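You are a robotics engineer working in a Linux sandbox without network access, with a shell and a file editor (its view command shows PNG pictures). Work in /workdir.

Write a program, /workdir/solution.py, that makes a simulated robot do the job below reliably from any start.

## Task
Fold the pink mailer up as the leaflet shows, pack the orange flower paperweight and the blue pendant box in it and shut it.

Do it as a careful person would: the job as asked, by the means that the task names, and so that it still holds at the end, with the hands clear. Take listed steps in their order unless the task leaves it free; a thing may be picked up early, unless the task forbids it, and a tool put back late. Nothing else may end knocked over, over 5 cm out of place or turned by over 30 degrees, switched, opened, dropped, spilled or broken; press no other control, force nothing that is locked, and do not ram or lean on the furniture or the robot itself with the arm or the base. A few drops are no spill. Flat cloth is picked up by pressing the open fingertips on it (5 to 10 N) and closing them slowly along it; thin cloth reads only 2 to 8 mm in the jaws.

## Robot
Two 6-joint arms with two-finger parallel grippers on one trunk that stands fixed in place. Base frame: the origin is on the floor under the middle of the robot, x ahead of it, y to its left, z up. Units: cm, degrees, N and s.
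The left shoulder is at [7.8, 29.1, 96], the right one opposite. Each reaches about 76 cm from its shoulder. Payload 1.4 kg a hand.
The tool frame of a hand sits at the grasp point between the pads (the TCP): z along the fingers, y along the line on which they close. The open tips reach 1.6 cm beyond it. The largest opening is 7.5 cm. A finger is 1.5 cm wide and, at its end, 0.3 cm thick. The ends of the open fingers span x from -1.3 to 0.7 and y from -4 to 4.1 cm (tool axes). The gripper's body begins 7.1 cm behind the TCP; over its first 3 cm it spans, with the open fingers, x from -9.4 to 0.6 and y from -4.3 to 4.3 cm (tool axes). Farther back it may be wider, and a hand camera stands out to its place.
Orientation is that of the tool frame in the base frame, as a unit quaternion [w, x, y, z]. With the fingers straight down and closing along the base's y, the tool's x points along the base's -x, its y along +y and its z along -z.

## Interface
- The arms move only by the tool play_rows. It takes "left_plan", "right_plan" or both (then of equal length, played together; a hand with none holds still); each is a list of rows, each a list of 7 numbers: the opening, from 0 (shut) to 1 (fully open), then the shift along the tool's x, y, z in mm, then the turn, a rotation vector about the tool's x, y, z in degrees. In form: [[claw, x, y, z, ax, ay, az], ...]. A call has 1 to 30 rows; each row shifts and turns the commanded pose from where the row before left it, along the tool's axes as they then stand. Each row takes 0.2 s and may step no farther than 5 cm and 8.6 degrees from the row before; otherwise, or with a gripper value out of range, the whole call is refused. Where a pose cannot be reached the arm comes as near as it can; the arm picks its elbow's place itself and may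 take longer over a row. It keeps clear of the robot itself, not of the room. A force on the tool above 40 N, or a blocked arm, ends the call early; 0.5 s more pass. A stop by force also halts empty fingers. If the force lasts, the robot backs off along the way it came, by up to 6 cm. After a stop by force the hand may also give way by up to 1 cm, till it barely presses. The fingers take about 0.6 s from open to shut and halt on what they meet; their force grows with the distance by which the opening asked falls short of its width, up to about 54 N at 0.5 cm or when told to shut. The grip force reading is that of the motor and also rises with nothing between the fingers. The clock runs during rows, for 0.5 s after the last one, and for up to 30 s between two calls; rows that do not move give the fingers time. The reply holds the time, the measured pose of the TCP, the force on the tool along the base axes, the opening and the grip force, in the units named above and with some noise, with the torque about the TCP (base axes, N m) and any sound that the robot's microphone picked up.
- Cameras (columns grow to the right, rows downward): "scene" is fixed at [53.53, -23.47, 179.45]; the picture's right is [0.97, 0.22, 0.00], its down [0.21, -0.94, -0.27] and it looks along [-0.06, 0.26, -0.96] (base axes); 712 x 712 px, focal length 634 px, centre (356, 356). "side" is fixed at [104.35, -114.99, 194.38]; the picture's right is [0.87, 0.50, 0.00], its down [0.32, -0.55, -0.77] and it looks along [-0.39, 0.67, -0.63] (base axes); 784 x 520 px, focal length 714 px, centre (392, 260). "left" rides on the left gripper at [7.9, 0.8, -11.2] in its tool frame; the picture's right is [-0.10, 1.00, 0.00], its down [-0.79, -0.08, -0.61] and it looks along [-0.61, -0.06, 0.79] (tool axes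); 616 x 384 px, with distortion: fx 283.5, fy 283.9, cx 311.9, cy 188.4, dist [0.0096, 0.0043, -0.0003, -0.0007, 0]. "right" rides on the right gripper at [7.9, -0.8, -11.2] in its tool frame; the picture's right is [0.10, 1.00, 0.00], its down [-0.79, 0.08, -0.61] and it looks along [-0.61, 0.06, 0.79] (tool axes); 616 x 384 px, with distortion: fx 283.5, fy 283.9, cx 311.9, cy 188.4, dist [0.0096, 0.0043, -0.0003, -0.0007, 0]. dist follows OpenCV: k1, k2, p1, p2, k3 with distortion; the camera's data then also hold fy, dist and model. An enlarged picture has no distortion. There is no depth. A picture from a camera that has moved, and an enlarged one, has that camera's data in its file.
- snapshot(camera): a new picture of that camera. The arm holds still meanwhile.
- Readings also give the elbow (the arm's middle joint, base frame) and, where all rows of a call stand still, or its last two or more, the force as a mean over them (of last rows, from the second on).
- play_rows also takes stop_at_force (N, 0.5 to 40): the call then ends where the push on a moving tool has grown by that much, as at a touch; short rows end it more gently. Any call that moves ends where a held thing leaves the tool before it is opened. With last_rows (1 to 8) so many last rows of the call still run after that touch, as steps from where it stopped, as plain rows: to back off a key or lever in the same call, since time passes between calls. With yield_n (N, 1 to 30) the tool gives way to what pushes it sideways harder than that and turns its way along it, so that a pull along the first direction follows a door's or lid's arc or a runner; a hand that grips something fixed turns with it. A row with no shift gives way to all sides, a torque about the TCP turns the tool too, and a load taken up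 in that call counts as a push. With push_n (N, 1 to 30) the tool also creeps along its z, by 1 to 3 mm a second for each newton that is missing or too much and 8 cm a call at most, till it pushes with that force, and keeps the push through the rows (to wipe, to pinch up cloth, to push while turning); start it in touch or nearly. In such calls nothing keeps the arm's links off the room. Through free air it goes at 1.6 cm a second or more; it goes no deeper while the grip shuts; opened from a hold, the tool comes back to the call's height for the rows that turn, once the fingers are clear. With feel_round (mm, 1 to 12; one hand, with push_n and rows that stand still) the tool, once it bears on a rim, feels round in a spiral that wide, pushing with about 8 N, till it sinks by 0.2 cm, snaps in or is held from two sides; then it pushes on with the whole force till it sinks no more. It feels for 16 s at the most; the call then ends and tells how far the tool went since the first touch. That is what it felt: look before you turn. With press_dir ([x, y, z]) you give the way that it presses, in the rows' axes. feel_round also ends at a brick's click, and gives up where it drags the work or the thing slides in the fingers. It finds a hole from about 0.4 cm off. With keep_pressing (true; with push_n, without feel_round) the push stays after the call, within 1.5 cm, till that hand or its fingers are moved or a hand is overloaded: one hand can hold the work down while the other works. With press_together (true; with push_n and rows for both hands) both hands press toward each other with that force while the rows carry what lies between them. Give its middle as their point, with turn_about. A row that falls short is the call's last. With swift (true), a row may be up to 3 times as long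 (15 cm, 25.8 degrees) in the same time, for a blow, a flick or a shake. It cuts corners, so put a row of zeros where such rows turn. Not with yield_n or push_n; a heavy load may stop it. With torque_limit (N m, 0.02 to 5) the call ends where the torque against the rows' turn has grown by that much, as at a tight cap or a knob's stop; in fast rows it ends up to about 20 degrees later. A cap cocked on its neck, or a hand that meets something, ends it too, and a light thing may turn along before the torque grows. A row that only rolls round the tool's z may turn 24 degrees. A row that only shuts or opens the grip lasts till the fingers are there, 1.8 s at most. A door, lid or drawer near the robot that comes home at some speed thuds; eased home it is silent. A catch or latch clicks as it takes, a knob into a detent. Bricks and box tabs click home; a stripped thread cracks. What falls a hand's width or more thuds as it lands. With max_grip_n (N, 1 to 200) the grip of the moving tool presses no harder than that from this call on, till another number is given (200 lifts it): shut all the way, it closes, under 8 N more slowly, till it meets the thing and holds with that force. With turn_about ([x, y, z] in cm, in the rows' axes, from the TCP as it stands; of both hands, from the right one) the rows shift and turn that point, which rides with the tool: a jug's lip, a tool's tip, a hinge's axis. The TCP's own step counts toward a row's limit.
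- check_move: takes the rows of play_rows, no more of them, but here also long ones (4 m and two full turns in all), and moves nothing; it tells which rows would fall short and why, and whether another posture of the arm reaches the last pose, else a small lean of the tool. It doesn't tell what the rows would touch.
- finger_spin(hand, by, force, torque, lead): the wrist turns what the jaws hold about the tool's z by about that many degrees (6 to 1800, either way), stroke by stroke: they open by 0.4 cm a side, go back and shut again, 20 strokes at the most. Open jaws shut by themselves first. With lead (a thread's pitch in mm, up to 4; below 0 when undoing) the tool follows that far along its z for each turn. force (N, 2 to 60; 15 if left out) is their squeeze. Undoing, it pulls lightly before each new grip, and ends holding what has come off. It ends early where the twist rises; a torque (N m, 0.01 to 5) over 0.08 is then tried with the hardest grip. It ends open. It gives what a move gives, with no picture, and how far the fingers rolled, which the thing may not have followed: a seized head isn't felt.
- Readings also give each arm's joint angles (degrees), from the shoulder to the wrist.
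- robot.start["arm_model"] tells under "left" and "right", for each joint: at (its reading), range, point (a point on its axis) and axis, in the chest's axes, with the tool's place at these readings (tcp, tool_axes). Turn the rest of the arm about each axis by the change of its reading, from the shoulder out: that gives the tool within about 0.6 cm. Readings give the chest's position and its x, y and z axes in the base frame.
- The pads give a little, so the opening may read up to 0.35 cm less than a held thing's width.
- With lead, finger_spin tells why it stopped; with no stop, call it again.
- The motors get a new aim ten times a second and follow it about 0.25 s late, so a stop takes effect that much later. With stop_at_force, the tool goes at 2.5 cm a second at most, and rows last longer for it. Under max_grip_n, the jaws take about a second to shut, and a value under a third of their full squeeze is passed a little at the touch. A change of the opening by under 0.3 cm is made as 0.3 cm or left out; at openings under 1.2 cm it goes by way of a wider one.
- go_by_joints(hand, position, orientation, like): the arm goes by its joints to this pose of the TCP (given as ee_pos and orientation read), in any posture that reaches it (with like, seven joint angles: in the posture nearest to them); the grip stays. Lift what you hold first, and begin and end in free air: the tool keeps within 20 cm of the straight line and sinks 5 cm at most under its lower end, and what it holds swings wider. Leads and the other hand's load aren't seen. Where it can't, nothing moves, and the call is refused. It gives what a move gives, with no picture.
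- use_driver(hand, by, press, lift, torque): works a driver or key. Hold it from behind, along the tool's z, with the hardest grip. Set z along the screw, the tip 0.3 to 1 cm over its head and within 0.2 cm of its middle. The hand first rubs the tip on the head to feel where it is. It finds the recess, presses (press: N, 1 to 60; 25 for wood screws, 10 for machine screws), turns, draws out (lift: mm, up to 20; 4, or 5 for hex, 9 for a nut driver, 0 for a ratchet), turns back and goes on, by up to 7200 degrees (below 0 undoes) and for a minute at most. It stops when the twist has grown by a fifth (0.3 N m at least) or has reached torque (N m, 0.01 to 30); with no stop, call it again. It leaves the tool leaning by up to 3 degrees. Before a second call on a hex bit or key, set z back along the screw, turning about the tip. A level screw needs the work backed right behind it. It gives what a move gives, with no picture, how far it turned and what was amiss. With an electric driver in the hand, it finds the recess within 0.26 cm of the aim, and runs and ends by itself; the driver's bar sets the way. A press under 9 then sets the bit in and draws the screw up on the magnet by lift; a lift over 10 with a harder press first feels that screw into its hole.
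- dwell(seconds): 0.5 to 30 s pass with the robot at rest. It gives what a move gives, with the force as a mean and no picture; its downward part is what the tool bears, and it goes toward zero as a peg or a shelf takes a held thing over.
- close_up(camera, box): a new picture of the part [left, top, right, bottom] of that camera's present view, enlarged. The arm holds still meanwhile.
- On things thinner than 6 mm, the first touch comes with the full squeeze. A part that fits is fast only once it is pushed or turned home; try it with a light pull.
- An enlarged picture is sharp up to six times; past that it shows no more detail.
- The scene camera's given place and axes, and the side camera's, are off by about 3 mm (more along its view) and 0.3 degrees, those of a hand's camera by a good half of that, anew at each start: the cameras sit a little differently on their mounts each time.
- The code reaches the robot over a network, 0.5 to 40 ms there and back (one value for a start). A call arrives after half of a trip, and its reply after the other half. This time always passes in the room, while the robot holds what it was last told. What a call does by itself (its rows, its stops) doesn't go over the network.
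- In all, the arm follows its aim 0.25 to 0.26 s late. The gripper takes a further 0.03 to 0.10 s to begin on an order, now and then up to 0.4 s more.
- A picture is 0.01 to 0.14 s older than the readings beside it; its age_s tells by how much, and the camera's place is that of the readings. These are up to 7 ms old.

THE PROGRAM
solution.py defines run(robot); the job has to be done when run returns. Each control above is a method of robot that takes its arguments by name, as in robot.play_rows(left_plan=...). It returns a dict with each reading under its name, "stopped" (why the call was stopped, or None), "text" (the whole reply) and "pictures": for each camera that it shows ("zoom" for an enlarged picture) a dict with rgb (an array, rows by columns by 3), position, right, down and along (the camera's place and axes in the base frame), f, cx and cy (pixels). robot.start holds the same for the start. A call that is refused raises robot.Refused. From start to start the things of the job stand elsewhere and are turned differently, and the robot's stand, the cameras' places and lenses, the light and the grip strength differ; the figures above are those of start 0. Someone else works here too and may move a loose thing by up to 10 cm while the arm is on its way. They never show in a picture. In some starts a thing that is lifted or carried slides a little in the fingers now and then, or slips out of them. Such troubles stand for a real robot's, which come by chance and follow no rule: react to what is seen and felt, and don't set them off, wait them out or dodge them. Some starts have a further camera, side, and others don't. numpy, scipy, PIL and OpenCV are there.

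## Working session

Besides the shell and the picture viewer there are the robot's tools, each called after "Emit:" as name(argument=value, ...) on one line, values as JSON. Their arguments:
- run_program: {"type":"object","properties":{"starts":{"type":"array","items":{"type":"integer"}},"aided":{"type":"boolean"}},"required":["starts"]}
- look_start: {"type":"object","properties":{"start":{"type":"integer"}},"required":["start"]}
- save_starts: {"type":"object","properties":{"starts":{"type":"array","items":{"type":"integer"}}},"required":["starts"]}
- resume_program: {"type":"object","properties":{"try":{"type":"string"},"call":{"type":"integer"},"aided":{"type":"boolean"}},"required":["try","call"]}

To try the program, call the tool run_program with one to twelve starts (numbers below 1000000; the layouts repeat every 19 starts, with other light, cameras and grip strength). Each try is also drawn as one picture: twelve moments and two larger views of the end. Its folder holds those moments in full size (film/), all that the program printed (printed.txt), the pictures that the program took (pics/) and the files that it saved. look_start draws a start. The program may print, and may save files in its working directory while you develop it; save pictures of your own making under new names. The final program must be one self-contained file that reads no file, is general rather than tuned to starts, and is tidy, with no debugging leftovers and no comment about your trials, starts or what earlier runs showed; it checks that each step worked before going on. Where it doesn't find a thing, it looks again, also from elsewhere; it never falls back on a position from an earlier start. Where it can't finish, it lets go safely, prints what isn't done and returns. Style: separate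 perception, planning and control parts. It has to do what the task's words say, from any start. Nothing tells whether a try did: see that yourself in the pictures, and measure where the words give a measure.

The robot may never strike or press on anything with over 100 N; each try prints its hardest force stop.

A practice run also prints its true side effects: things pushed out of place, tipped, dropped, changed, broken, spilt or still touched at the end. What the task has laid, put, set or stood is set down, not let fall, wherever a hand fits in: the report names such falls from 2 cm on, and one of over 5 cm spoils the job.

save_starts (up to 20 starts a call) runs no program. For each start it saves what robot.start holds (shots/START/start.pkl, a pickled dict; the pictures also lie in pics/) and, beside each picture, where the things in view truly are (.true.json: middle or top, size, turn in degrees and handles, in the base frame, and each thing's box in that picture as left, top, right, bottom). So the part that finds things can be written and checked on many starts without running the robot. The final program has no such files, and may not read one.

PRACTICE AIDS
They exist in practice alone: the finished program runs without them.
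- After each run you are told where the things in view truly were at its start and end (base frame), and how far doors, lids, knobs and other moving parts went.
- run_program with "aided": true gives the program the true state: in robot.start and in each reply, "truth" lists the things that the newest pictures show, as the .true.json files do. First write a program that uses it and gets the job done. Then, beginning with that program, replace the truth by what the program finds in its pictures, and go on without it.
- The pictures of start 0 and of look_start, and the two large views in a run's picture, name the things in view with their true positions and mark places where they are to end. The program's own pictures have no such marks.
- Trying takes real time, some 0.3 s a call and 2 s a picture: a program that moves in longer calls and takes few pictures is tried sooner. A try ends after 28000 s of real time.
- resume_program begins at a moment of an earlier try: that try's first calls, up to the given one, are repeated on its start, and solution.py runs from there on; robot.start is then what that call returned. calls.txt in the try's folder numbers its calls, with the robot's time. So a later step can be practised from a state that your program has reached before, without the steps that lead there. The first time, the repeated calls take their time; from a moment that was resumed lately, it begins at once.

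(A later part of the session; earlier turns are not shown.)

```bash
cd /workdir && cat src/c_plan.py src/e_move.py
```

```text
# ============================================================================ planning

REST = np.array([-9, -12, 102, 78, 72, -66.0])  # an arm that is out of the way, with its camera on the work
NO_LOAD = np.zeros(6)
EASY, FAIR, RISKY = 45, 70, 130  # costs of plans


class Stuck(Exception):
    """A step can't be planned or didn't work."""


class Moved(Stuck):
    """A thing isn't where it was seen."""


def hand_attitudes():
    leans = [np.eye(3)]
    for tilt in range(8, 73, 8):
        count = 4 * max(2, round(tilt / 8 + 0.6))
        leans += [turn(np.array([cos(a), sin(a), 0]), tilt) for a in np.arange(count) * 360 / count]
    return np.array([lean @ turn(Z, roll) @ FINGERS_DOWN for lean in leans for roll in range(0, 360, 30)])


ATTITUDES = hand_attitudes()


def tip_reach(R, way, gap=0.0):
    """How far the fingertips' ends stand out from their middle along a way."""
    along = np.abs(way @ R)
    return 0.55 * along[..., 0] + (0.22 + gap / 2) * along[..., 1]


class Scene:
    """What the arms have to keep clear of."""

    def __init__(self, mailer, things, table=None):
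        self.mailer, self.things, self.table = mailer, things, table
        self.misreadings = {hand: Misreading(hand) for hand in SIDE}

    def having(self, mailer):
        scene = copy.copy(self)
        scene.mailer = mailer
        return scene

    def without(self, name):
        scene = copy.copy(self)
        scene.things = {other: block for other, block in self.things.items() if other != name}
        return scene

    def distance(self, points):
        """How far points are from the table, the mailer and the things."""
        things = [block.distance(points) for block in self.things.values()]
        return np.min([points[..., 2] - TABLE, *self.mailer.distances(points).values(), *things], 0)

    def room_for(self, places):
        """How far the mailer, at places (x, y, yaw), would be from the things, and its base from the table's edge."""
        mailer, places = self.mailer, np.asarray(places, float)
        origins, axes = np.insert(places[..., None, :2], 2, TABLE, -1), transpose(turn(Z, places[..., 2]))
        rim = origins + (rim_points(mailer, slice(None, None, 7))[0] - mailer.origin) @ mailer.axes @ axes
        base = origins + PANELS["base"][3] @ axes
        outside = [block for block in self.things.values() if np.linalg.norm(block.centre - mailer.origin) > WALL_U]
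        return np.min([-self.table.distance(base).max(-1)] + [block.distance(rim).min(-1) for block in (BEAM, *outside)], 0)

    def clearance(self, balls, mailer=None, touching=(), other=None):
        """Spare room of arm postures, in cm beyond what is needed."""
        room, near_tip = trunk_clearance(balls)[..., None], np.minimum(0.12 * FROM_TIP, 1)
        for name, block in self.things.items():
            gaps = block.distance(balls) - RADII - near_tip
            room = np.minimum(room, np.where(FROM_TIP < 8, 9, gaps) if name in touching else gaps)
        gaps = balls[..., 2] - TABLE
        for name, distance in (mailer or self.mailer).distances(balls).items():
            gaps = np.minimum(gaps, np.where(FROM_TIP < 7, 9, distance) if name in touching else distance)
        gaps = (gaps - RADII) / np.maximum(near_tip, 0.3) - 0.6
        room = np.minimum(room, np.where(FROM_TIP < (2 if touching else 0), 9, gaps)).min(-1)
        return room if other is None else np.minimum(room, arm_clearance(balls, other))


def trunk_clearance(balls):
    return (np.minimum(BEAM.distance(balls), MAST.distance(balls)) - RADII)[..., 2:].min(-1) - 2


def arm_clearance(balls, other):
    """Spare room between postures of one arm and one or more of the other."""
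    other = other.reshape(-1, 3)
    other = np.c_[other, np.resize(RADII, len(other))]
    other = np.float32(other[np.unique(np.round(other / 0.6), axis=0, return_index=True)[1]])
    near, far = np.float32(balls - other[0, :3]), other[:, :3] - other[0, :3]
    squares = (near**2).sum(-1)[..., None] + (far**2).sum(-1) - 2 * near @ far.T
    return ((np.sqrt(np.abs(squares)) - other[:, 3]).min(-1) - RADII).min(-1) - 1.3


def tightness(room):
    return np.where(room < 0, 40 - 20 * room, 0) + 1.5 * np.maximum(2 - room, 0) ** 2


class Station:
    """A place that the fingertips have to pass, with what is asked of the hand there.

    place and liking are functions of the hand's attitudes; liking is a cost, about 1 for a fair one.
    load is the push that is planned there, strain the hardest that it may come to.
    """

    def __init__(self, place, liking, gap=0.0, mailer=None, touching=(), load=NO_LOAD, steady=1.0, turned=np.eye(3), attitudes=None):
        self.place = place if callable(place) else lambda R: np.broadcast_to(place, R.shape[:-1])
        self.liking, self.gap, self.mailer, self.touching, self.steady = liking, gap, mailer, touching, steady
        self.load, self.turned, self.attitudes = np.r_[load, 0, 0, 0][:6], turned, attitudes
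        self.strain = self.load

    def straining(self, more):
        station = copy.copy(self)
        station.strain = self.strain + np.r_[more, 0, 0, 0][:6]
        return station


class Course:
    """The attitudes in which one hand can pass a row of stations.

    A soft arm pushes by being sent beyond where it is, so that posture needs room as well as the true one.
    """

    def __init__(self, scene, hand, stations, attitudes=None, keep=360):
        self.hand, self.stations, self.options = hand, stations, []
        usual = scene.mailer.axes @ ATTITUDES if attitudes is None else attitudes
        for station in stations:
            attitudes = usual if station.attitudes is None else station.attitudes
            R = station.turned @ attitudes
            tips = station.place(R)
            q, spare = inverse(hand, tips, R)
            cost = station.liking(R) + tightness((spare - 7) / 5)
            best = np.argsort(cost)[:keep]
            best = best[cost[best] <= max(35, cost.min())]
            sent = scene.misreadings[hand].reading(tips[best], R[best])
            sent += give(hand, sent, station.strain)
            balls = arm_balls(hand, np.stack([q[best], sent], 1), station.gap)
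            room = np.minimum(scene.clearance(balls[:, 0], station.mailer, station.touching), trunk_clearance(balls[:, 1]) + 0.5)
            cost = cost[best] + tightness(np.minimum(room, (to_limits(sent) - 3) / 2))
            self.options.append((cost, q[best], tips[best], attitudes[best], balls if station.strain.any() else balls[:, :1]))

    def best(self, other=None, start=None):
        """(cost, poses, spheres) of the best way through, past the other arm's spheres."""
        total, trail, before = None, [], None
        for station, (cost, q, _, R, balls) in zip(self.stations, self.options):
            if other is not None:
                cost = cost + tightness(arm_clearance(balls, other).min(-1))
            if total is None:
                total = cost if start is None else cost + np.abs(q - start).max(1) / 120
            else:
                swing = np.degrees(np.arccos(np.clip((np.einsum("aij,bij->ab", R, before[1]) - 1) / 2, -1, 1)))
                jump = np.abs(q[:, None] - before[0]).max(-1)
                step = total + station.steady * (swing / 25 + (swing / 22) ** 2) + 50 * (jump > 70)
                trail.append(step.argmin(1))
                total = cost + step.min(1)
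            before = q, R
        picks = [total.argmin()]
        for back in trail[::-1]:
            picks.insert(0, back[picks[0]])
        chosen = [[part[k] for part in option] for option, k in zip(self.options, picks)]
        poses = [Pose(c[2], s.turned @ c[3], s.gap, s.load) for c, s in zip(chosen, self.stations)]
        return total.min(), poses, np.array([c[4][[0, -1]] for c in chosen])


class Pose:
    """An aim for one hand: fingertips, attitude, opening and the push (N, N cm) to exert."""

    def __init__(self, tip, R, gap, load=NO_LOAD):
        self.tip, self.R, self.gap, self.load = np.array(tip, float), R, gap, np.r_[load, 0, 0, 0][:6]

    def but(self, shift=0.0, gap=None, load=None):
        return Pose(self.tip + shift, self.R, self.gap if gap is None else gap, self.load if load is None else load)

    def toward(self, other, share):
        R = self.R @ rot_exp(share * rot_log(self.R.T @ other.R))
        return Pose(self.tip + share * (other.tip - self.tip), R, other.gap, self.load + share * (other.load - self.load))


def finely(poses, step):
    path = poses[:1]
    for a, b in zip(poses, poses[1:]):
        count = int(max(np.linalg.norm(b.tip - a.tip), np.linalg.norm(rot_log(a.R.T @ b.R)) / 25) / step) + 1
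        path += [a.toward(b, (k + 1) / count) for k in range(count)]
    return path


def plan_transit(scene, hand, start, goal, gap, other, cargo=None):
    """Joint angles that lead an arm, with any points that it carries, from one posture to another through free air."""

    def room(q):
        spare = scene.clearance(arm_balls(hand, q, gap), other=other)
        if cargo is None:
            return spare
        tips, R = forward(hand, q)
        return np.minimum(spare, scene.distance(tips[:, None] + cargo @ transpose(R)).min(-1) - 0.6)

    nodes = [start, goal, REST]
    for end in (start, goal):
        tip, R = forward(hand, end)
        home = unit((forward(hand, REST)[0] - tip) * [1, 1, 0])
        for shift in (4 * Z, 10 * Z, 18 * Z, -6 * R[:, 2], 6 * home + 3 * Z, 10 * home + 12 * Z, 5 * X + 6 * Z):
            nodes.append(inverse(hand, tip + shift, R)[0])
    chance = np.random.default_rng(0)
    mix = chance.dirichlet([1, 1, 0.7], 90) @ np.array(nodes[:3])
    nodes = np.r_[nodes, mix + chance.normal(0, [12, 14, 14, 18, 18, 25], mix.shape)]
    spare = room(nodes)
    usable = (spare > 1) & (nodes > JOINT_RANGE[:, 0] + 6).all(1) & (nodes < JOINT_RANGE[:, 1] - 6).all(1) & (nodes[:, 2] > 30)
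    usable[:2] = True
    nodes, spare = nodes[usable], spare[usable]
    length = (np.abs(nodes[:, None] - nodes) * [1.5, 1.5, 1.5, 1, 1, 0.8]).max(-1) + 8
    checked = set()
    for _ in range(250):
        route = shortest_route(length)
        if route is None:
            break
        for a, b in zip(route, route[1:]):
            if (a, b) not in checked:
                checked.add((a, b))
                share = np.linspace(0, 1, int(length[a, b] / 3) + 2)
                ramp = share * length[a, b] / 15
                need = np.minimum(np.minimum(spare[a] - 0.2 + ramp, spare[b] - 0.2 + ramp[::-1]), 1)
                if (room(nodes[a] + share[:, None] * (nodes[b] - nodes[a])) < need).any():
                    length[a, b] = length[b, a] = np.inf
                    break
        else:
            return nodes[route[1:]]
    raise Stuck(f"no free way for the {hand} arm")


def shortest_route(length):
    """The shortest way from node 0 to node 1 of a graph, or None."""
    total, back = length[0].copy(), np.zeros(len(length), int)
    for _ in range(5):
        step = total[:, None] + length
        better = step.min(0) < total
        back, total = np.where(better, step.argmin(0), back), np.minimum(total, step.min(0))
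    route = [1]
    while route[0]:
        route.insert(0, back[route[0]])
    return route if np.isfinite(total[1]) else None


# ============================================================================ planning: looking, moving the mailer, packing

HAND_CAMERA, HAND_SIGHT = np.array([7.9, 0, -11.2]) - TIP, np.array([-0.38, 0, 0.92])  # the sight line passes above the fingers
PRESS_SPOTS = {"base": (0, 0), LID: (0, 15.5), FRONT: (0, -7.7), "left outer wall": (-11.5, 0), "right outer wall": (11.5, 0),
               "left inner wall": (-17, 0), "right inner wall": (17, 0)}
SEATS = {BOX: (-2.9, 0.3), WEIGHT: (3.3, 0.3)}
DRAG_PRESS = 8
CARRYING = 7.2  # the height of a carried thing's foot


def plan_viewpoint(scene, hand, target, distance):
    """A pose from which a hand's camera looks steeply down on a point."""
    place = lambda R: target - R @ (HAND_CAMERA + distance * HAND_SIGHT)
    liking = lambda R: (angle_between(R @ HAND_SIGHT, -Z) / 6) ** 2
    return plan_alone(scene, hand, [Station(place, liking, FULL_GAP)])


def plan_tour(scene, hand, count=7):
    """Poses, as unlike each other as can be, from which a hand's camera sees the flat blank."""
    R = ATTITUDES[angle_between(ATTITUDES @ HAND_SIGHT, -Z) < 48]
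    tips = scene.mailer.at(0, 3) + np.random.default_rng(0).uniform(-5, 5, (len(R), 3)) * [1, 1, 0] - R @ (HAND_CAMERA + 28 * HAND_SIGHT)
    q, spare = inverse(hand, tips, R)
    room = scene.clearance(arm_balls(hand, q, FULL_GAP), other=RESTING[OTHER[hand]])
    q = q[(spare > 9) & (room > 2.5) & (tips[:, 2] > TABLE + 8)]
    postures = [REST]
    while len(postures) <= min(count, len(q)):
        postures.append(q[np.linalg.norm(q[:, None] - postures, axis=-1).min(1).argmax()])
    return [Pose(*forward(hand, posture), FULL_GAP) for posture in sorted(postures[1:], key=lambda posture: -posture[5])]


def stride(a, b):
    """How far the mailer's parts go between two places."""
    return np.linalg.norm((np.asarray(a) - b) * [1, 1, 0.3], axis=-1)


def plan_leg(scene, goal, longest):
    """Places that lead the mailer part of the way to a goal, round the other things."""
    start = scene.mailer.place
    goal = np.r_[goal[:2], start[2] + wrap(goal[2] - start[2])]
    vias = (start + goal) / 2 + np.r_[[[0, 0, 0]], np.random.default_rng(0).normal(0, [6, 7, 18], (160, 3))]
    paths = np.r_[np.linspace(start, vias, 7)[:-1], np.linspace(vias, goal, 7)]
    room = scene.room_for(paths)
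    need = np.minimum(np.minimum(room[0] + 0.4 * stride(paths, start), room[-1] + 0.4 * stride(paths, goal)), 2)
    gone = np.cumsum(np.r_[np.zeros((1, len(vias))), stride(paths[1:], paths[:-1])], 0)
    best = (gone[-1] + 6 * np.maximum(need - room, 0).sum(0) + np.maximum(30 - paths[6, :, 0], 0)).argmin()
    length = gone[-1, best] / np.ceil(gone[-1, best] / longest)
    return np.array([np.interp(np.linspace(0, length, 5), gone[:, best], values) for values in paths[:, best].T]).T


def plan_drag(scene, places):
    """Both hands press on parts of the mailer that lie flat, well apart, and slide it through places."""
    states, courses = [scene.mailer.put(place) for place in places], {hand: [] for hand in SIDE}
    for panel, spot in PRESS_SPOTS.items():
        points = np.array([state.at(*spot, CARD) for state in states])
        if scene.table.distance(points).max() < -2 and scene.mailer.on(panel, *spot)[2] < TABLE + 1.3:
            stations = [Station(on_face(points[0], Z, 2.5), upright(35), touching=tuple(PANELS))]
            stations += [Station(on_face(point, Z), upright(70), 0, state, tuple(PANELS), steady=3).straining(-DRAG_PRESS * Z) for point, state in zip(points, states)]
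            for hand in SIDE:
                course = Course(scene, hand, stations, keep=200)
                courses[hand].append((course.best(None, REST), course, np.array(spot)))
    pairs = []
    for (left_cost, left_poses, left_balls), _, left_spot in courses["left"]:
        for (right_cost, *_), course, right_spot in courses["right"]:
            span = np.linalg.norm(left_spot - right_spot)
            if span > 14 and (states[2].at(*left_spot) - states[2].at(*right_spot))[1] > 0:
                pairs.append((left_cost + 200 / span, right_cost, left_poses, left_balls, course))
    plans = [Plan(np.inf, "left", [])]
    for cost, right_cost, poses, balls, course in sorted(pairs, key=lambda pair: pair[0] + pair[1]):
        if cost + right_cost < cheapest(plans).cost:
            right_cost, right_poses, _ = course.best(balls, REST)
            plans.append(Plan(cost + right_cost, "left", poses, hold_poses=right_poses))
    return cheapest(plans)


def plan_shift(scene, places):
    """One hand takes the mailer through places by its front wall."""
    mailer, plans = scene.mailer, []
    for u in (-3, 3):
        hold = pinching(mailer, FRONT, [(u, -8.3)], [])[0]
        stations = hold.stations + [Station(state.on(FRONT, u, -8.3), whichever, CARD, state, (FRONT,), steady=30, turned=turn(Z, state.yaw - mailer.yaw))
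                                    for state in map(mailer.put, places[1:])]
        plans += [plan_alone(scene, hand, stations, hold.attitudes) for hand in SIDE]
    return cheapest(plans)


def plan_pull_out(scene):
    """One hand stops the leaflet, whose stand rests on the blank, while the other slides the blank from under it."""
    mailer, leaflet = scene.mailer, scene.things["leaflet"]
    rim, (along, inward, up) = rim_points(mailer, slice(None))[0], leaflet.axes.T
    foot, away = leaflet.centre - leaflet.axes @ (leaflet.half * [0, 1, 1]), -np.cross(Z, along)
    caught = rim[leaflet.distance(rim + Z).argmin()]
    ways = turn(Z, np.arange(-45, 46, 15)) @ away
    places = mailer.place + (max((foot - caught) @ away, 0) + 4) * ways / (ways @ away)[:, None]
    end = places[(np.minimum(scene.without("leaflet").room_for(places), 1.5) + 2 * ways @ away).argmax()]
    holds = []
    for beside, height in ((0, 4), (0, 9), (6, 6), (-6, 6)):
        point = foot + along * np.clip((caught - foot) @ along + beside, -19, 19) + height * up
        holds.append(Hold([Station(on_face(point, -inward, gap), whichever, touching=("leaflet",), steady=30) for gap in (3, 0.1)], press=0))
    states, plans = [mailer.put(place) for place in np.linspace(mailer.place, end, 3)], []
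    for (rank, spot), hand in product(enumerate([(0, 0), (6, 0), (-6, 0), (11.5, 0), (-11.5, 0)]), SIDE):
        stations = [Station(on_face(state.at(*spot, CARD), Z, height), upright(60), PRESS_GAP, state, tuple(PANELS), -press * Z, 30)
                    for state, height, press in [(mailer, 2.5, 0)] + [(state, 0, 2 * DRAG_PRESS) for state in states]]
        plans.append(plan_with_help(scene, hand, stations, holds, LEVEL_JAWS))
        plans[-1].cost, plans[-1].end = plans[-1].cost + 3 * rank, end
        if plans[-1].cost < 25:
            break
    return cheapest(plans)


def plan_move(scene, goal):
    """The next leg of the mailer's way to a place: by its front wall if that stands and can be reached, else by pressing on it."""
    plans = []
    for longest in (16, 8, 4):
        places = plan_leg(scene, goal, longest)
        for planner in (plan_shift, plan_drag) if scene.mailer.folds[FRONT] > 60 else (plan_drag,):
            plans.append(planner(scene, places))
            plans[-1].end = places[-1]
            if plans[-1].cost < FAIR:
                return plans[-1]
    return cheapest(plans)


LEANS = np.arange(-60, 61, 4)
BESIDE_FINGERS = ("board", "base", BOX, WEIGHT, *(name for name in PANELS if name.startswith(("left", "right")) and "wing" not in name))


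def grasp_options(scene, hand, foot, yaws, gap, short, tips=(0,)):
    """For each lean of the hand, the cheapest way to hold a thing that stands at a place: costs, attitudes and fingertips.

    The jaws close along one of the yaws, so far short of the thing's middle; tips are angles by which it may be out of level.
    """
    tips = np.array(tips, float)[:, None]
    R = turn(Z, yaws) @ turn(X, LEANS[:, None, None] + tips) @ with_jaws(X, -Z)[0]
    points = foot + 0.7 * R[..., 2] - short * unit(R[..., 2] * [1, 1, 0]) + (1.1 + short / 6 + 3 * sin(np.abs(tips)))[..., None] * Z
    cost = (tips / 5) ** 2
    for place in (points, points + (TABLE + CARRYING - foot[2]) * Z):
        q, spare = inverse(hand, place, R)
        room = scene.clearance(arm_balls(hand, q, gap), None, BESIDE_FINGERS, RESTING[OTHER[hand]])
        cost = cost + tightness((spare - 7) / 5) + tightness(room) + crowding(scene, place, R, gap)
    best = np.arange(len(LEANS)), *np.unravel_index(cost.reshape(len(LEANS), -1).argmin(1), cost.shape[1:])
    return cost[best], R[best], points[best]


def crowding(scene, points, R, gap):
    """The cost of fingers that come down close to an item that they aren't meant for."""
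    fingers = np.array([points + s * (gap / 2 + 0.3) * R[..., 1] for s in (1, -1)])
    return sum(beyond(-scene.things[name].distance(fingers).min(0), -1.2, 0.5) for name in SEATS if name in scene.things)


def plan_carry(scene, item, foot, yaws, askew=0):
    """A hand takes an item, with its jaws askew by an angle, and sets it down at a place, turned to one of some yaws."""
    others = scene.without(item.name)
    width = 2 * (item.outline @ [cos(askew), sin(askew)]).max() if askew % 90 == 0 else 2 * item.outline[:, 0].max() / cos(askew) + 0.7
    both_ways = lambda yaws: np.r_[yaws, np.add(yaws, 180)] + askew
    own, plans = range(0, 180, 20) if item.name == WEIGHT else [item.yaw], []
    for hand, short in product(SIDE, (0, 2.4) if item.name == BOX and askew == 0 else (0,)):
        up = grasp_options(others, hand, item.foot, both_ways(own), FULL_GAP, short)
        down = grasp_options(others, hand, foot, both_ways(yaws), width + 1, short, (0, -7, 7, -14, 14))
        cost = up[0] + down[0] + (LEANS / 25) ** 2 + 5 * short
        take, put = (Pose(points[cost.argmin()], R[cost.argmin()], FULL_GAP) for _, R, points in (up, down))
        raised = lambda pose, place: pose.but((TABLE + CARRYING - place[2]) * Z)
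        plans.append(Plan(cost.min(), hand, [raised(take, item.foot), take, raised(put, foot), put]))
    plan = cheapest(plans)
    corners = (item.corners() - plan.poses[1].tip) @ plan.poses[1].R
    plan.item, plan.foot, plan.width, plan.others = item, foot, width, others
    plan.cargo = np.linspace(corners, np.roll(corners, 2, 0), 5).reshape(-1, 3)
    return plan


def plan_packing(scene, item):
    return plan_carry(scene, item, scene.mailer.at(*SEATS[item.name], CARD), [scene.mailer.yaw])


def plan_parking(scene, item):
    """Sets an item down on the table where it is easy to take."""
    spots = np.array([(x, y, TABLE) for x in range(30, 53, 3) for y in range(-42, 43, 3)])
    room = np.min([block.distance(spots + Z) for block in scene.things.values()] + [*scene.mailer.distances(spots + Z).values()], 0)
    cost = beyond(-room, -12, 1.5) + beyond(scene.table.distance(spots), -7, 0.5) + np.abs(spots[:, 0] - 43) / 3 + np.linalg.norm(spots - item.foot, axis=1) / 4
    spot = spots[cost.argmin()]
    facing = np.degrees(np.arctan2(spot[1] - np.copysign(30, spot[1]), spot[0])) - 90
    plans = []
    for askew, doubt in ((0, 0), (12, 5), (-12, 5), (24, 15), (-24, 15), (90, 30))[:6 if item.name == BOX else 1]:
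        plans.append(plan_carry(scene, item, spot, facing + np.array([-30, 0, 30]), askew))
        plans[-1].cost += doubt
    plan = cheapest(plans)
    turned = plan.poses[3].R @ plan.poses[1].R.T @ item.axes
    parked = Thing(item.name, spot, np.degrees(np.arctan2(turned[1, 0], turned[0, 0])))
    plan.cost = max(plan.cost, plan_packing(scene, parked).cost) + 15
    return plan
```

```bash
cd /workdir && cat src/e_steps.py
```

```text
# ============================================================================ planning: ways to touch and hold

FRONT, BACK, LID, TUCK = "front wall", "back wall", "lid", "tuck flap"
BOTH_FINGERS = np.r_[FINGER_BALLS, FINGER_BALLS * [1, -1, 1, 1]]


def angle_between(a, b):
    return np.degrees(np.arccos(np.clip((a * b).sum(-1), -1, 1)))


def beyond(x, limit, width):
    return (np.maximum(x - limit, 0) / width) ** 2


def rise(R, way):
    """The angle by which a hand, from its tips to its wrist, runs along a way."""
    return 90 - angle_between(-R[..., 2], way)


def whichever(R):
    return np.zeros(len(R))


def upright(width):
    return lambda R: (angle_between(-R[..., 2], Z) / width) ** 2


def with_jaws(closing, pointing):
    """Both attitudes in which the jaws close along one way and point along another."""
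    return np.array([np.c_[np.cross(y, pointing), y, pointing] for y in (closing, -closing)])


def swung(attitudes, axis, angles):
    return (turn(axis, np.array(angles))[:, None] @ attitudes).reshape(-1, 3, 3)


PRESS_GAP = 5.0
LEVEL_JAWS = swung(swung(FINGERS_DOWN, Y, range(-56, 57, 8)), Z, range(0, 360, 15))


def on_face(point, normal, gap=0.0):
    return lambda R: point + normal * (gap + tip_reach(R, normal))[..., None]


def outward(panel):
    """+1 for a panel of the right side, -1 for one of the left."""
    return 1 if panel.startswith("right") else -1


def side_flap(side):
    return side + " outer wall", side + " wall top", side + " inner wall"


def pushing(mailer, panel, u, v, also=()):
    """The station at which shut fingertips push on a panel's outer face."""
    origin, axes = mailer.frames()[panel]
    point, normal, sides = mailer.on(panel, u, v), -axes[:, 2], PANEL_SIDES[panel]

    def stand_off(R):
        local = (point + BOTH_FINGERS[:, :3] @ transpose(R) - origin) @ axes
        beside = np.maximum((local[..., :2] @ sides[:, :2].T + sides[:, 2]).max(-1), 0)
        bulge = BOTH_FINGERS[:, 3] ** 2 - beside**2
        return np.maximum(tip_reach(R, normal), np.where(bulge > 0, np.sqrt(np.abs(bulge)) + local[..., 2], -9).max(-1))

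    def liking(R):
        return ((stand_off(R) - tip_reach(R, normal)) / 0.9) ** 2 + beyond(-rise(R, normal), -8, 25) + upright(55)(R)

    place = lambda R: point + normal * (CARD / 2 + stand_off(R))[..., None]
    return Station(place, liking, mailer=mailer, touching=(panel, *also))


def round_the_edge(first, panel):
    """Stations that lead from beyond a panel's free edge to behind it."""
    axes = first.mailer.frames()[panel][1]
    behind, past = -1.1 * axes[:, 2], 2.5 * axes @ PANELS[panel][2]
    station = lambda shift, back, touching: Station(
        lambda R: first.place(R) + shift - back * R[..., 2], first.liking, mailer=first.mailer, touching=touching, steady=20, attitudes=first.attitudes)
    return [station(behind + past, 3, ()), station(behind + past, 0, ()), station(behind, 0, (panel,))]


def under_the_edge(mailer, panel, spots, liking, attitudes=None):
    """Stations that slide shut fingertips under a raised edge, clear of the table, on which they would jam."""
    return [Station(on_face(mailer.at(u, v), Z, height), liking, touching=(panel,), steady=20, attitudes=attitudes)
            for (u, v), height in zip(spots, (2.5, 0.5, 0.5))]


def short_of(point, pointing=-Z, clear=4.5):
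    """The place from which a hand goes straight onto a point, well beyond the edge that it will pass."""
    return lambda R: point - R[..., 2] * clear / np.maximum(R[..., 2] @ pointing, 0.5)[..., None]


class Hold:
    """A way for the helping hand to keep the mailer in place: it presses with a force, or pinches."""

    def __init__(self, stations, attitudes=None, press=3.0, pinch=0.0, thickness=CARD):
        self.stations, self.attitudes, self.press, self.pinch, self.thickness = stations, attitudes, press, pinch, thickness


def pressing_base(mailer, spots, states, front=-HALF_DEPTH):
    """The holds that press on the base, behind a line, with both tips of the open jaws, so that it can't turn either."""
    holds = []
    for u, v in spots:
        fits = lambda R, v=v: beyond(np.abs(R[..., 1] @ mailer.way(0, PRESS_GAP / 2)), v - front, 0.15)
        above = Station(on_face(mailer.at(u, v, 2.5), Z, CARD), lambda R, fits=fits: upright(38)(R) + fits(R), PRESS_GAP, touching=("base",))
        down = [Station(on_face(mailer.at(u, v), Z, CARD), upright(38 * len(states)), PRESS_GAP, state, ("base",), steady=30) for state in states]
        holds.append(Hold([above, *down], mailer.axes @ LEVEL_JAWS, press=19))
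    return holds


def pinching(mailer, panel, spots, states, pointing=None, also=()):
    normal = mailer.facing(panel)
    pointing = -mailer.frames()[panel][1] @ PANELS[panel][2] if pointing is None else pointing
    attitudes = swung(with_jaws(normal, pointing), normal, range(-60, 61, 10))
    holds, touching = [], (panel, *also)
    for spot in spots:
        point = mailer.on(panel, *spot)
        stations = [Station(short_of(point, pointing), upright(45), 3, mailer),
                    Station(point, whichever, 3, mailer, touching, steady=30)]
        stations += [Station(point, whichever, CARD, state, touching, steady=30) for state in states]
        holds.append(Hold(stations, attitudes, pinch=25))
    return holds


def pinching_side(mailer, side, states):
    """The holds that pinch a finished side wall from above."""
    across, touching, holds = mailer.way(1, 0), (*side_flap(side), side + " front ear", side + " back ear"), []
    attitudes = swung(with_jaws(across, -Z), across, range(-30, 61, 5))
    for v in (-1.5, 1):
        point = mailer.at(outward(side) * 8.45, v, 3.2)
        stations = [Station(short_of(point), upright(60), 3.5, mailer),
                    Station(point, whichever, 3.5, mailer, touching, steady=30)]
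        stations += [Station(point, whichever, 1, state, touching, steady=30) for state in states]
        holds.append(Hold(stations, attitudes, press=8, pinch=15, thickness=1))
    return holds


class Plan:
    """The poses of the working hand for one step, and of the helping hand if there is one."""

    def __init__(self, cost, hand, poses, hold=None, hold_poses=None):
        self.cost, self.hand, self.poses, self.hold, self.hold_poses = cost, hand, poses, hold, hold_poses


RESTING = {hand: arm_balls(hand, REST, 0) for hand in SIDE}


def plan_alone(scene, hand, stations, attitudes=None):
    cost, poses, _ = Course(scene, hand, stations, attitudes).best(RESTING[OTHER[hand]], REST)
    return Plan(cost, hand, poses)


def plan_with_help(scene, hand, stations, holds, attitudes=None):
    work = Course(scene, hand, stations, attitudes)
    cost, poses, free = work.best()
    plans = [Plan(cost + 300, hand, poses)]
    push = max((station.strain[:3] * [1, 1, 0] for station in stations), key=np.linalg.norm)
    for rank, hold in enumerate(holds):
        if cost + rank + 3 < min(cheapest(plans).cost, RISKY):
            *first, last = hold.stations
            pressing = [last.straining(force - hold.press * Z * (not last.load.any())) for force in (0 * push, -push)]
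            helper = Course(scene, OTHER[hand], first + pressing, hold.attitudes)
            balls = helper.best(free[::max(1, len(free) // 4)], REST)[2]
            work_cost, poses, balls = work.best(balls[-2:], REST)
            hold_cost, hold_poses, _ = helper.best(balls, REST)
            plans.append(Plan(work_cost + hold_cost + rank, hand, poses, hold, hold_poses[:-1]))
    return cheapest(plans)


def cheapest(plans):
    return min(plans, key=lambda plan: plan.cost)


# ============================================================================ planning: the steps

SPRING_BACK = 0.6  # the share of a fold that stays
STRADDLE_GAP, STRADDLE_PRESS = 7.4, 26
PROPPED = 85  # the back wall's angle at which its ear fits under a side wall's top, and its wing is clear of it
CREASED, ROLLED = (52, 55, 36), (90, 80, 100)  # the folds of a side flap
TABLE_FRICTION = 0.3
FREE_EDGES = {FRONT: [(3, -10.37), (-3, -10.37)], "inner wall": [(19.88, -2.4), (19.88, 2.4)], "back ear": [(13.22, 7.3)]}


def plan_lift_edge(scene, panel, roll):
    """One fingertip stands behind a flat panel's crease, the other at its edge; the hand then rolls over the first."""
    mailer = scene.mailer
    out = mailer.axes @ PANELS[panel][2]
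    along = np.cross(out, Z)
    attitudes = swung(with_jaws(out, -Z), out, range(-30, 31, 6))
    plans = []
    for u, v in FREE_EDGES[panel.replace("left ", "").replace("right ", "")]:
        foot = mailer.at(u * PANELS[panel][2][0] or u, v, CARD) - out * (STRADDLE_GAP - 0.8)

        def place(height, foot=foot):
            return lambda R: foot + R[..., 1] * np.sign(R[..., 1] @ out)[..., None] * STRADDLE_GAP / 2 + Z * (height + 0.55 * np.abs(R[..., 2, :1]))

        stations = [Station(place(height), lambda R: (R[..., 2, 0] / 0.3) ** 2, STRADDLE_GAP, touching=tuple(PANELS), steady=60, turned=turn(along, angle))
                    for height, angle in ((2.5, -2.5), (0, -2.5), (0, roll / 2), (0, roll), (3, roll))]
        down = -STRADDLE_PRESS * Z
        stations[1:4] = [station.straining(np.r_[down, share * np.cross(-out * STRADDLE_GAP / 2, down)]) for station, share in zip(stations[1:4], (0.5, 0.9, 0.8))]
        for hand in SIDE:
            plans.append(plan_alone(scene, hand, stations, attitudes))
            plans[-1].foot, plans[-1].along, plans[-1].roll = foot, along, roll
    return cheapest(plans)


def fold_angles(start, top, step):
    return np.linspace(start, top, int(np.ceil((top - start) / step)) + 1)


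def as_sweep(plan, mailer, panel, angles, force):
    """Marks a plan as one whose last poses push a panel through these angles, with about that force."""
    plan.panel, plan.angles, plan.force = panel, angles, force
    plan.ways = [mailer.folded({panel: angle}).facing(panel) for angle in angles]
    return plan


def plan_front_wall(scene, top):
    mailer = scene.mailer
    out, start = mailer.way(0, -1), mailer.folds[FRONT]
    angles = np.r_[fold_angles(start + 10, 125, 23), fold_angles(125, top, 12)[1:]]
    low = lambda R: beyond(-rise(R, out), -38, 5) + upright(60)(R) + (R[..., 0] @ out / 0.4) ** 2
    plans = []
    for hand, s in SIDE.items():
        u, stations = -2.7 * s, []
        for angle in angles:
            state = mailer.folded({FRONT: angle})
            normal = -state.facing(FRONT)
            way, least = (out, 14) if angle < 100 else (normal, 12)
            liking = low if angle < 35 else lambda R, way=way, least=least: beyond(-rise(R, way), -least, 8) + upright(50)(R)
            seen = state.folded({FRONT: angle + 25}) if angle < 100 else state
            station = Station(on_face(state.on(FRONT, u, -9.3), normal, CARD / 2), liking, mailer=seen, touching=(FRONT,))
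            stations.append(station.straining(-normal * np.interp(angle, [130, 150], [7.5, 14])))
        entry = under_the_edge(mailer, FRONT, [(u, -12.5), (u, -11.8), (u, -9.4)], low)
        if start > 40:
            entry = round_the_edge(pushing(mailer, FRONT, u, -9.3), FRONT)
        holds = pressing_base(mailer, [(s * a, 2.8) for a in (-0.5, 1.5, 3.5)], [mailer, mailer.folded({FRONT: top})], front=0.9)
        plans.append(plan_with_help(scene, hand, entry + stations, holds))
    return as_sweep(cheapest(plans), mailer, FRONT, angles, 4.5)


def about_back_crease(mailer, angle):
    return turn(mailer.way(1, 0), angle - mailer.folds[BACK])


def ear_stroke(mailer, ear, top):
    """Stations at which the open jaws slide onto an ear that is a little raised, and turn the back wall up by it."""
    s, slant = outward(ear), 48
    held, wall = mailer.folded({ear: slant}), mailer.frames()[BACK][1]
    gap = np.clip((4.73 * sin(min(mailer.folds[ear], slant)) + 0.8) / cos(slant), 2.6, 4.5)
    depth = (0.2 + gap / 2 * cos(slant)) / sin(slant)
    grip = lambda state: state.on(ear, s * (EAR_U + depth), 7.4)
    normal, touching, out = held.facing(ear), (ear, BACK), wall @ [s, 0, 0]
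    attitudes = swung(with_jaws(normal, -held.frames()[ear][1] @ [s, 0, 0]), normal, range(-50, 51, 5))
    stations = [Station(grip(held) + shift, whichever, gap, state, touching, steady=steady, attitudes=attitudes)
                for shift, state, steady in ((4.3 * out + 2.5 * wall[:, 2], mailer, 0), (3.9 * out, mailer, 50), (0, held, 50))]
    for angle in fold_angles(mailer.folds[BACK], top, 16)[1:]:
        state = held.folded({BACK: angle})
        stations.append(Station(grip(state), upright(120), CARD, state, touching, NO_LOAD, 50, about_back_crease(mailer, angle), attitudes))
    return stations


def plan_back_wall(scene, ear):
    """The wrist needs two strokes for it; the base is held all the while, since it would tip up between them."""
    states = [scene.mailer] + [scene.mailer.folded({BACK: 21, ear: 26})] * int(scene.mailer.folds[BACK] < 14)
    strokes = [ear_stroke(state, ear, top) for state, top in zip(states, (52, 88)[-len(states):])]
    stations = sum(strokes, [])
    holds = pressing_base(scene.mailer, [(-outward(ear) * u, 0) for u in (1, 3, 5)], [station.mailer for station in stations[::3]] + [stations[-1].mailer])
    plan = plan_with_help(scene, ear.split()[0], stations, holds)
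    plan.strokes = list(zip(states, (plan.poses[:len(strokes[0])], plan.poses[len(strokes[0]):])))
    return plan


def plan_ear(scene, ear, top):
    mailer, s, is_front = scene.mailer, outward(ear), "front" in ear
    if is_front:  # the ear would jam on the base if its wall tipped inward
        mailer = mailer.folded({FRONT: 86})
        holds = pinching(mailer, FRONT, [(-s * u, -8.2) for u in (3, 5.5)], [mailer])
    else:
        holds = pressing_base(mailer, [(-s * u, 0) for u in (1, 3, 5)], [mailer])
    angles = np.r_[mailer.folds[ear], fold_angles(mailer.folds[ear] + 10, top, 27)]
    wall = mailer.folds[PANELS[ear][0]]
    first = np.clip((0.8 + 1.9 * cos(wall)) / max(sin(wall), 0.1), 2.4, 3.6)
    height = lambda angle: (-1 if is_front else 1) * (HALF_DEPTH + np.interp(angle, [0, 60, 150], [first, 2.4, 1.6]))
    stations = [pushing(mailer.folded({ear: angle}), ear, s * 12.0, height(angle)) for angle in angles]
    strained = [station.straining(3.5 * station.mailer.facing(ear)) for station in stations[1:]]
    plan = plan_with_help(scene, ear.split()[0], round_the_edge(stations[0], ear) + strained, holds)
    return as_sweep(plan, mailer, ear, angles[1:], 1)


def propping(mailer, ear, states):
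    """The hold that pinches a folded back ear and turns the back wall upright by it."""
    mailer, s, start = mailer.folded({ear: 90}), outward(ear), mailer.folds[BACK]
    grip = lambda angle: mailer.folded({BACK: angle}).on(ear, s * 11.1, 7.6)
    touching, across = (ear, ear.replace("back", "front")), mailer.way(1, 0)
    stations = [Station(lambda R: grip(start) - 4.5 * R[..., 2], whichever, 3, mailer, touching), Station(grip(start), whichever, 3, mailer, touching, steady=50)]
    steps = [(angle, force, mailer.folded({BACK: angle})) for angle, force in zip(np.linspace(start, PROPPED, 4)[1:], (6, 11, 13))]
    for angle, force, state in steps + [(PROPPED, 13, state) for state in states]:
        stations.append(Station(grip(angle), whichever, CARD, state, touching, -force * Z, 50, about_back_crease(mailer, angle)))
    return Hold(stations, swung(with_jaws(across, -Z), across, range(-20, 31, 4)), press=2, pinch=28)


def crease_top_stations(mailer, side):
    """Shut fingers raise a side flap from under its edge, and end lying across the top of its outer wall."""
    s, (outer, top, inner), v = outward(side), side_flap(side), -1
    out = mailer.way(s, 0)
    touching = (outer, top, inner, side + " front ear", side + " back ear")
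    leaning = lambda lean: swung(swung(with_jaws(out, -Z), np.cross(Z, out), [lean]), Z, range(-36, 37, 6))
    liking = lambda R: (R[..., 0] @ out / 0.4) ** 2
    station = lambda place, lean, state: Station(place, liking, 0, state, touching, steady=3, attitudes=leaning(lean))
    stations = [station(mailer.at(s * u, v, height), 42, mailer) for u, height in ((21.3, 2.7), (21, 0.7), (18.6, 0.7))]
    for folds, reach, lean in (((12, 8, 36), 2.8, 45), ((32, 8, 38), 2.7, 55), ((55, 8, 36), 2.6, 65), ((78, 7, 33), 2.6, 75), ((90, 10, 45), 2.4, 80), ((90, 12, 58), 2.2, 83)):
        state = mailer.folded(dict(zip((outer, top, inner), folds)))
        stations.append(station(on_face(state.on(inner, s * (INNER_U + reach), v), -state.facing(inner), CARD / 2), lean, state))
    stations.append(station(mailer.at(s * 7.1, v, 6.6), 83, mailer.folded({outer: 90, top: 17, inner: 75})).straining(-28 * Z - 9 * out))
    stations.append(station(mailer.at(s * 6.8, v, 5.9), 80, mailer.folded({outer: 90, top: 90, inner: 40})).straining(-26 * Z - 3 * out))
    return stations


def roll_stations(mailer, side):
    """Open jaws take a creased side flap between them, stand its outer wall up and swing its inner wall down."""
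    s, (outer, top, inner) = outward(side), side_flap(side)
    out = mailer.way(s, 0)
    touching = (outer, top, inner, side + " front ear", side + " back ear")
    forward_leans = swung(with_jaws(out, -Z), mailer.way(1, 0), range(0, 45, 3))
    inward = lambda tilt: Z * sin(tilt) - out * cos(tilt)

    def station(place, tilt, gap, state, load):
        attitudes = swung(forward_leans, np.cross(Z, out), [tilt])
        return Station(place, lambda R: (R[..., 2, 0] / 0.9) ** 2, gap, state, touching, load, 3, attitudes=attitudes)

    stations, start = [], mailer.folds[outer]
    for angle, reach, spare, force in ((start, 7.5, 0.9, 0), (start, 3.8, 0.8, 0), (start / 2 + 45, 3.8, 0, 2), (90, 3.7, 0, 3.5)):
        state = mailer.folded({outer: angle})
        outer_tip = state.on(outer, s * (WALL_U + reach), 0, -CARD / 2 - spare)
        stations.append(station(outer_tip + inward(38) * FULL_GAP / 2, 38, FULL_GAP, state, force * state.facing(outer)))
    for swing, reach, tilt in ((88, 3.8, 32), (115, 3.7, 20), (135, 3.6, 10), (150, 3.5, 4), (163, 3.4, 0)):
        state = mailer.folded({outer: 90, top: 0.55 * swing, inner: 0.45 * swing})
        inner_tip = state.on(inner, s * (INNER_U + reach), 0, -CARD)
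        gap = (WALL_U + CARD / 2 - (inner_tip - mailer.origin) @ out) / cos(tilt)
        stations.append(station(inner_tip - inward(tilt) * gap / 2, tilt, gap, state, -3 * out - 1.5 * Z))
    return stations + [station(mailer.at(s * 8.4, 0, 2.4), -5, 1.5, mailer.folded({outer: 90, top: 80, inner: 100}), -1.5 * out)]


def plan_side(scene, side):
    """Creases a side flap's top unless that is done, and rolls the flap in."""
    outer, top, inner = side_flap(side)
    s, mailer = outward(side), scene.mailer
    standing = mailer.folded({BACK: PROPPED + 2})
    first = crease_top_stations(standing, side) if mailer.folds[top] < 30 else []
    second = roll_stations(standing.folded(dict(zip(side_flap(side), CREASED))) if first else standing, side)
    second[0].steady = 0
    states = [station.mailer for station in second[3:8:2]]
    if mailer.folds[OTHER[side] + " outer wall"] < 80:
        holds = [propping(mailer, OTHER[side] + " back ear", states)]
    else:
        holds = pinching_side(mailer, OTHER[side], states)
    plan = plan_with_help(scene, side, first + second, holds)
    plan.creasing, plan.rolling, last = plan.poses[:len(first)], plan.poses[len(first):-1], plan.poses[-1]
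    plan.rocking = [Pose(last.tip - mailer.way(s * shift, 0), turn(mailer.way(0, s), tilt) @ last.R, 0, last.load) for shift, tilt in ((0, 7), (0.4, -7))]
    return plan


def holding_tray(mailer, hand, states):
    """The holds by which a hand keeps the finished tray in place."""
    s = outward(hand)
    return pinching(mailer, FRONT, [(s * u, -8.2) for u in (3, -3, 5.5)], states) + pinching_side(mailer, hand, states)


def plan_turn(scene, hand, panel, spot, leans, top):
    """The jaws pinch a standing flap and turn it about its crease."""
    mailer = scene.mailer
    axes = mailer.frames()[panel][1]
    attitudes = swung(with_jaws(axes[:, 2], -axes @ PANELS[panel][2]), axes[:, 2], leans)
    point, touching = mailer.on(panel, *spot), (panel,)
    stations = [Station(lambda R: point - 4.5 * R[..., 2], whichever, 3.5, touching=touching), Station(point, whichever, 3.5, touching=touching, steady=50)]
    angles = fold_angles(mailer.folds[panel], top, 19)[1:]
    for state in [mailer.folded({panel: angle}) for angle in angles]:
        stations.append(Station(state.on(panel, *spot), upright(150), CARD, state, touching, steady=50, turned=state.frames()[panel][1] @ axes.T))
    plan = plan_with_help(scene, hand, stations, holding_tray(mailer, OTHER[hand], [stations[-1].mailer]), attitudes)
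    plan.panel, plan.angles = panel, angles
    return plan


def plan_turn_wing(scene, wing, top):
    s = outward(wing)
    return plan_turn(scene, wing.split()[0], wing, (s * (WING_U + 2.7), 16.3), s * np.arange(45, 81, 5), top)


def plan_turn_tuck_flap(scene, top):
    return cheapest(plan_turn(scene, hand, TUCK, (outward(hand) * 4.5, TUCK_V + 2.3), -outward(hand) * np.arange(0, 91, 10), top) for hand in SIDE)


def astride_lid(mailer, flap, stroke):
    """Stations at which one finger is behind the lid and the other before it, on a flap.

    The stroke lists (u, v, the lid's fold, the flap's fold, the fingers' room before and behind the lid, their push).
    """
    stations = []
    for u, v, lid, fold, ahead, behind, push in stroke:
        state, turned = mailer.folded({LID: lid, flap: fold}), turn(mailer.way(1, 0), lid - mailer.folds[LID])
        stations.append(Station(state.on(LID, u, v, (ahead - behind) / 2), upright(70), ahead + behind, state, (flap, LID, TUCK), push, 50, turned))
    return stations


def along_lid(mailer, leans):
    axes = mailer.frames()[LID][1]
    return swung(with_jaws(axes[:, 2], -axes[:, 1]), axes[:, 2], leans)


def plan_squeeze_wing(scene, wing):
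    """The jaws wipe a half folded wing toward the lid and shut on both."""
    mailer, s, hand = scene.mailer, outward(wing), wing.split()[0]
    inward, start = mailer.way(-s, 0), mailer.folds[wing]
    stations = astride_lid(mailer, wing, [(s * u, v, mailer.folds[LID], fold, ahead, behind, force * inward) for u, v, fold, ahead, behind, force in (
        (13.5, 18.5, start, 2.4, 1.6, 0), (12.2, 16.3, start, 2.4, 1.6, 0), (8.4, 16.3, 90, 2.4, 1.1, 3), (6.6, 16.3, 122, 2.6, 0.6, 3.5),
        (5.1, 16.3, 135, 2.7, 0.4, 3), (5.1, 16.3, 150, 2.1, 0.15, 1), (5.1, 16.3, 90, 5.2, 2.3, 0), (11, 22, 90, 5.2, 2.3, 0))])
    attitudes = along_lid(mailer, s * np.arange(-55, -14, 5))
    leading = np.maximum(-attitudes[..., 2] @ inward, -(attitudes[..., 2] * cos(40) + attitudes[..., 0] * sin(40)) @ inward)
    plan = plan_with_help(scene, hand, stations, holding_tray(mailer, OTHER[hand], [stations[3].mailer]), attitudes[leading < 0.1])
    plan.shut, plan.held = 5, 5
    return plan


def plan_squeeze_tuck_flap(scene, tipped=62):
    """The jaws wipe the half folded tuck flap toward the lid, shut on both, and tip the lid forward."""
    mailer = scene.mailer
    lid, rest = mailer.folds[LID], max(0.6 * tipped, mailer.folds[LID])
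    along = -mailer.frames()[LID][1][:, 1]
    stroke = [(0, TUCK_V + above, lid, fold, ahead, behind, force * along) for above, fold, ahead, behind, force in (
        (5, mailer.folds[TUCK], 2.3, 3.2, 0), (1.8, 62, 2.4, 3.1, 2), (0.1, 92, 2.9, 2.6, 5), (-1.5, 118, 2.9, 2, 5),
        (-2.6, 130, 2.9, 0.6, 5), (-3.0, 134, 3.2, 0.3, 3), (-3.0, 134, 3.2, 0.2, 2))]
    stroke += [(0, TUCK_V - 3.0, angle, 134, 3.2, 0.2, -3 * Z) for angle in np.linspace(lid, tipped, 5)[1:]]
    stroke += [(0, TUCK_V + above, rest, fold, ahead, behind, NO_LOAD) for above, fold, ahead, behind in (
        (-3.0, 134, 3.2, 0.2), (-3.0, 90, 5.4, 1.1), (2, 84, 5.4, 1.1))]
    plan = cheapest(plan_alone(scene, hand, astride_lid(mailer, TUCK, stroke), along_lid(mailer, range(-35, 36, 5))) for hand in SIDE)
    plan.shut, plan.held = 6, 10
    return plan


def plan_shut(scene):
    """One fingertip presses the lid down while the other keeps the tuck flap in, till that is behind the front wall."""
    mailer, across = scene.mailer, scene.mailer.way(1, 0)
    start, stations = mailer.folds[LID], []
    for angle, lean, gap, above, force in ((start, 0, 7.4, 5, 0), (start, 0, 7.4, 0, 0), (56, 0, 7.4, 0, 2), (56, 0, 5.5, 0, 2), (58, 4, 4.3, 0, 2.5), (59, 8, 3.3, 0, 2.5), (72, 21, 3.3, 0, 3),
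                                           (78, 5, 4.5, 0, 3), (90, -3, 4.7, 0, 5), (90, -3, 4.7, 4, 0)):
        state, turned = mailer.folded({LID: max(angle, start)}), turn(across, lean)
        place = state.on(LID, 0, TUCK_V - 3.7, -CARD / 2) + turned @ mailer.way(0, -gap / 2) + above * Z
        stations.append(Station(place, upright(70), gap, state, (LID, TUCK, FRONT), -force * Z, 50, turned))
    stations[-2] = stations[-2].straining(-13 * Z)
    attitudes = swung(with_jaws(mailer.way(0, 1), -Z), mailer.way(0, 1), range(-24, 25, 6))
    return cheapest(plan_alone(scene, hand, stations, attitudes) for hand in SIDE)
```

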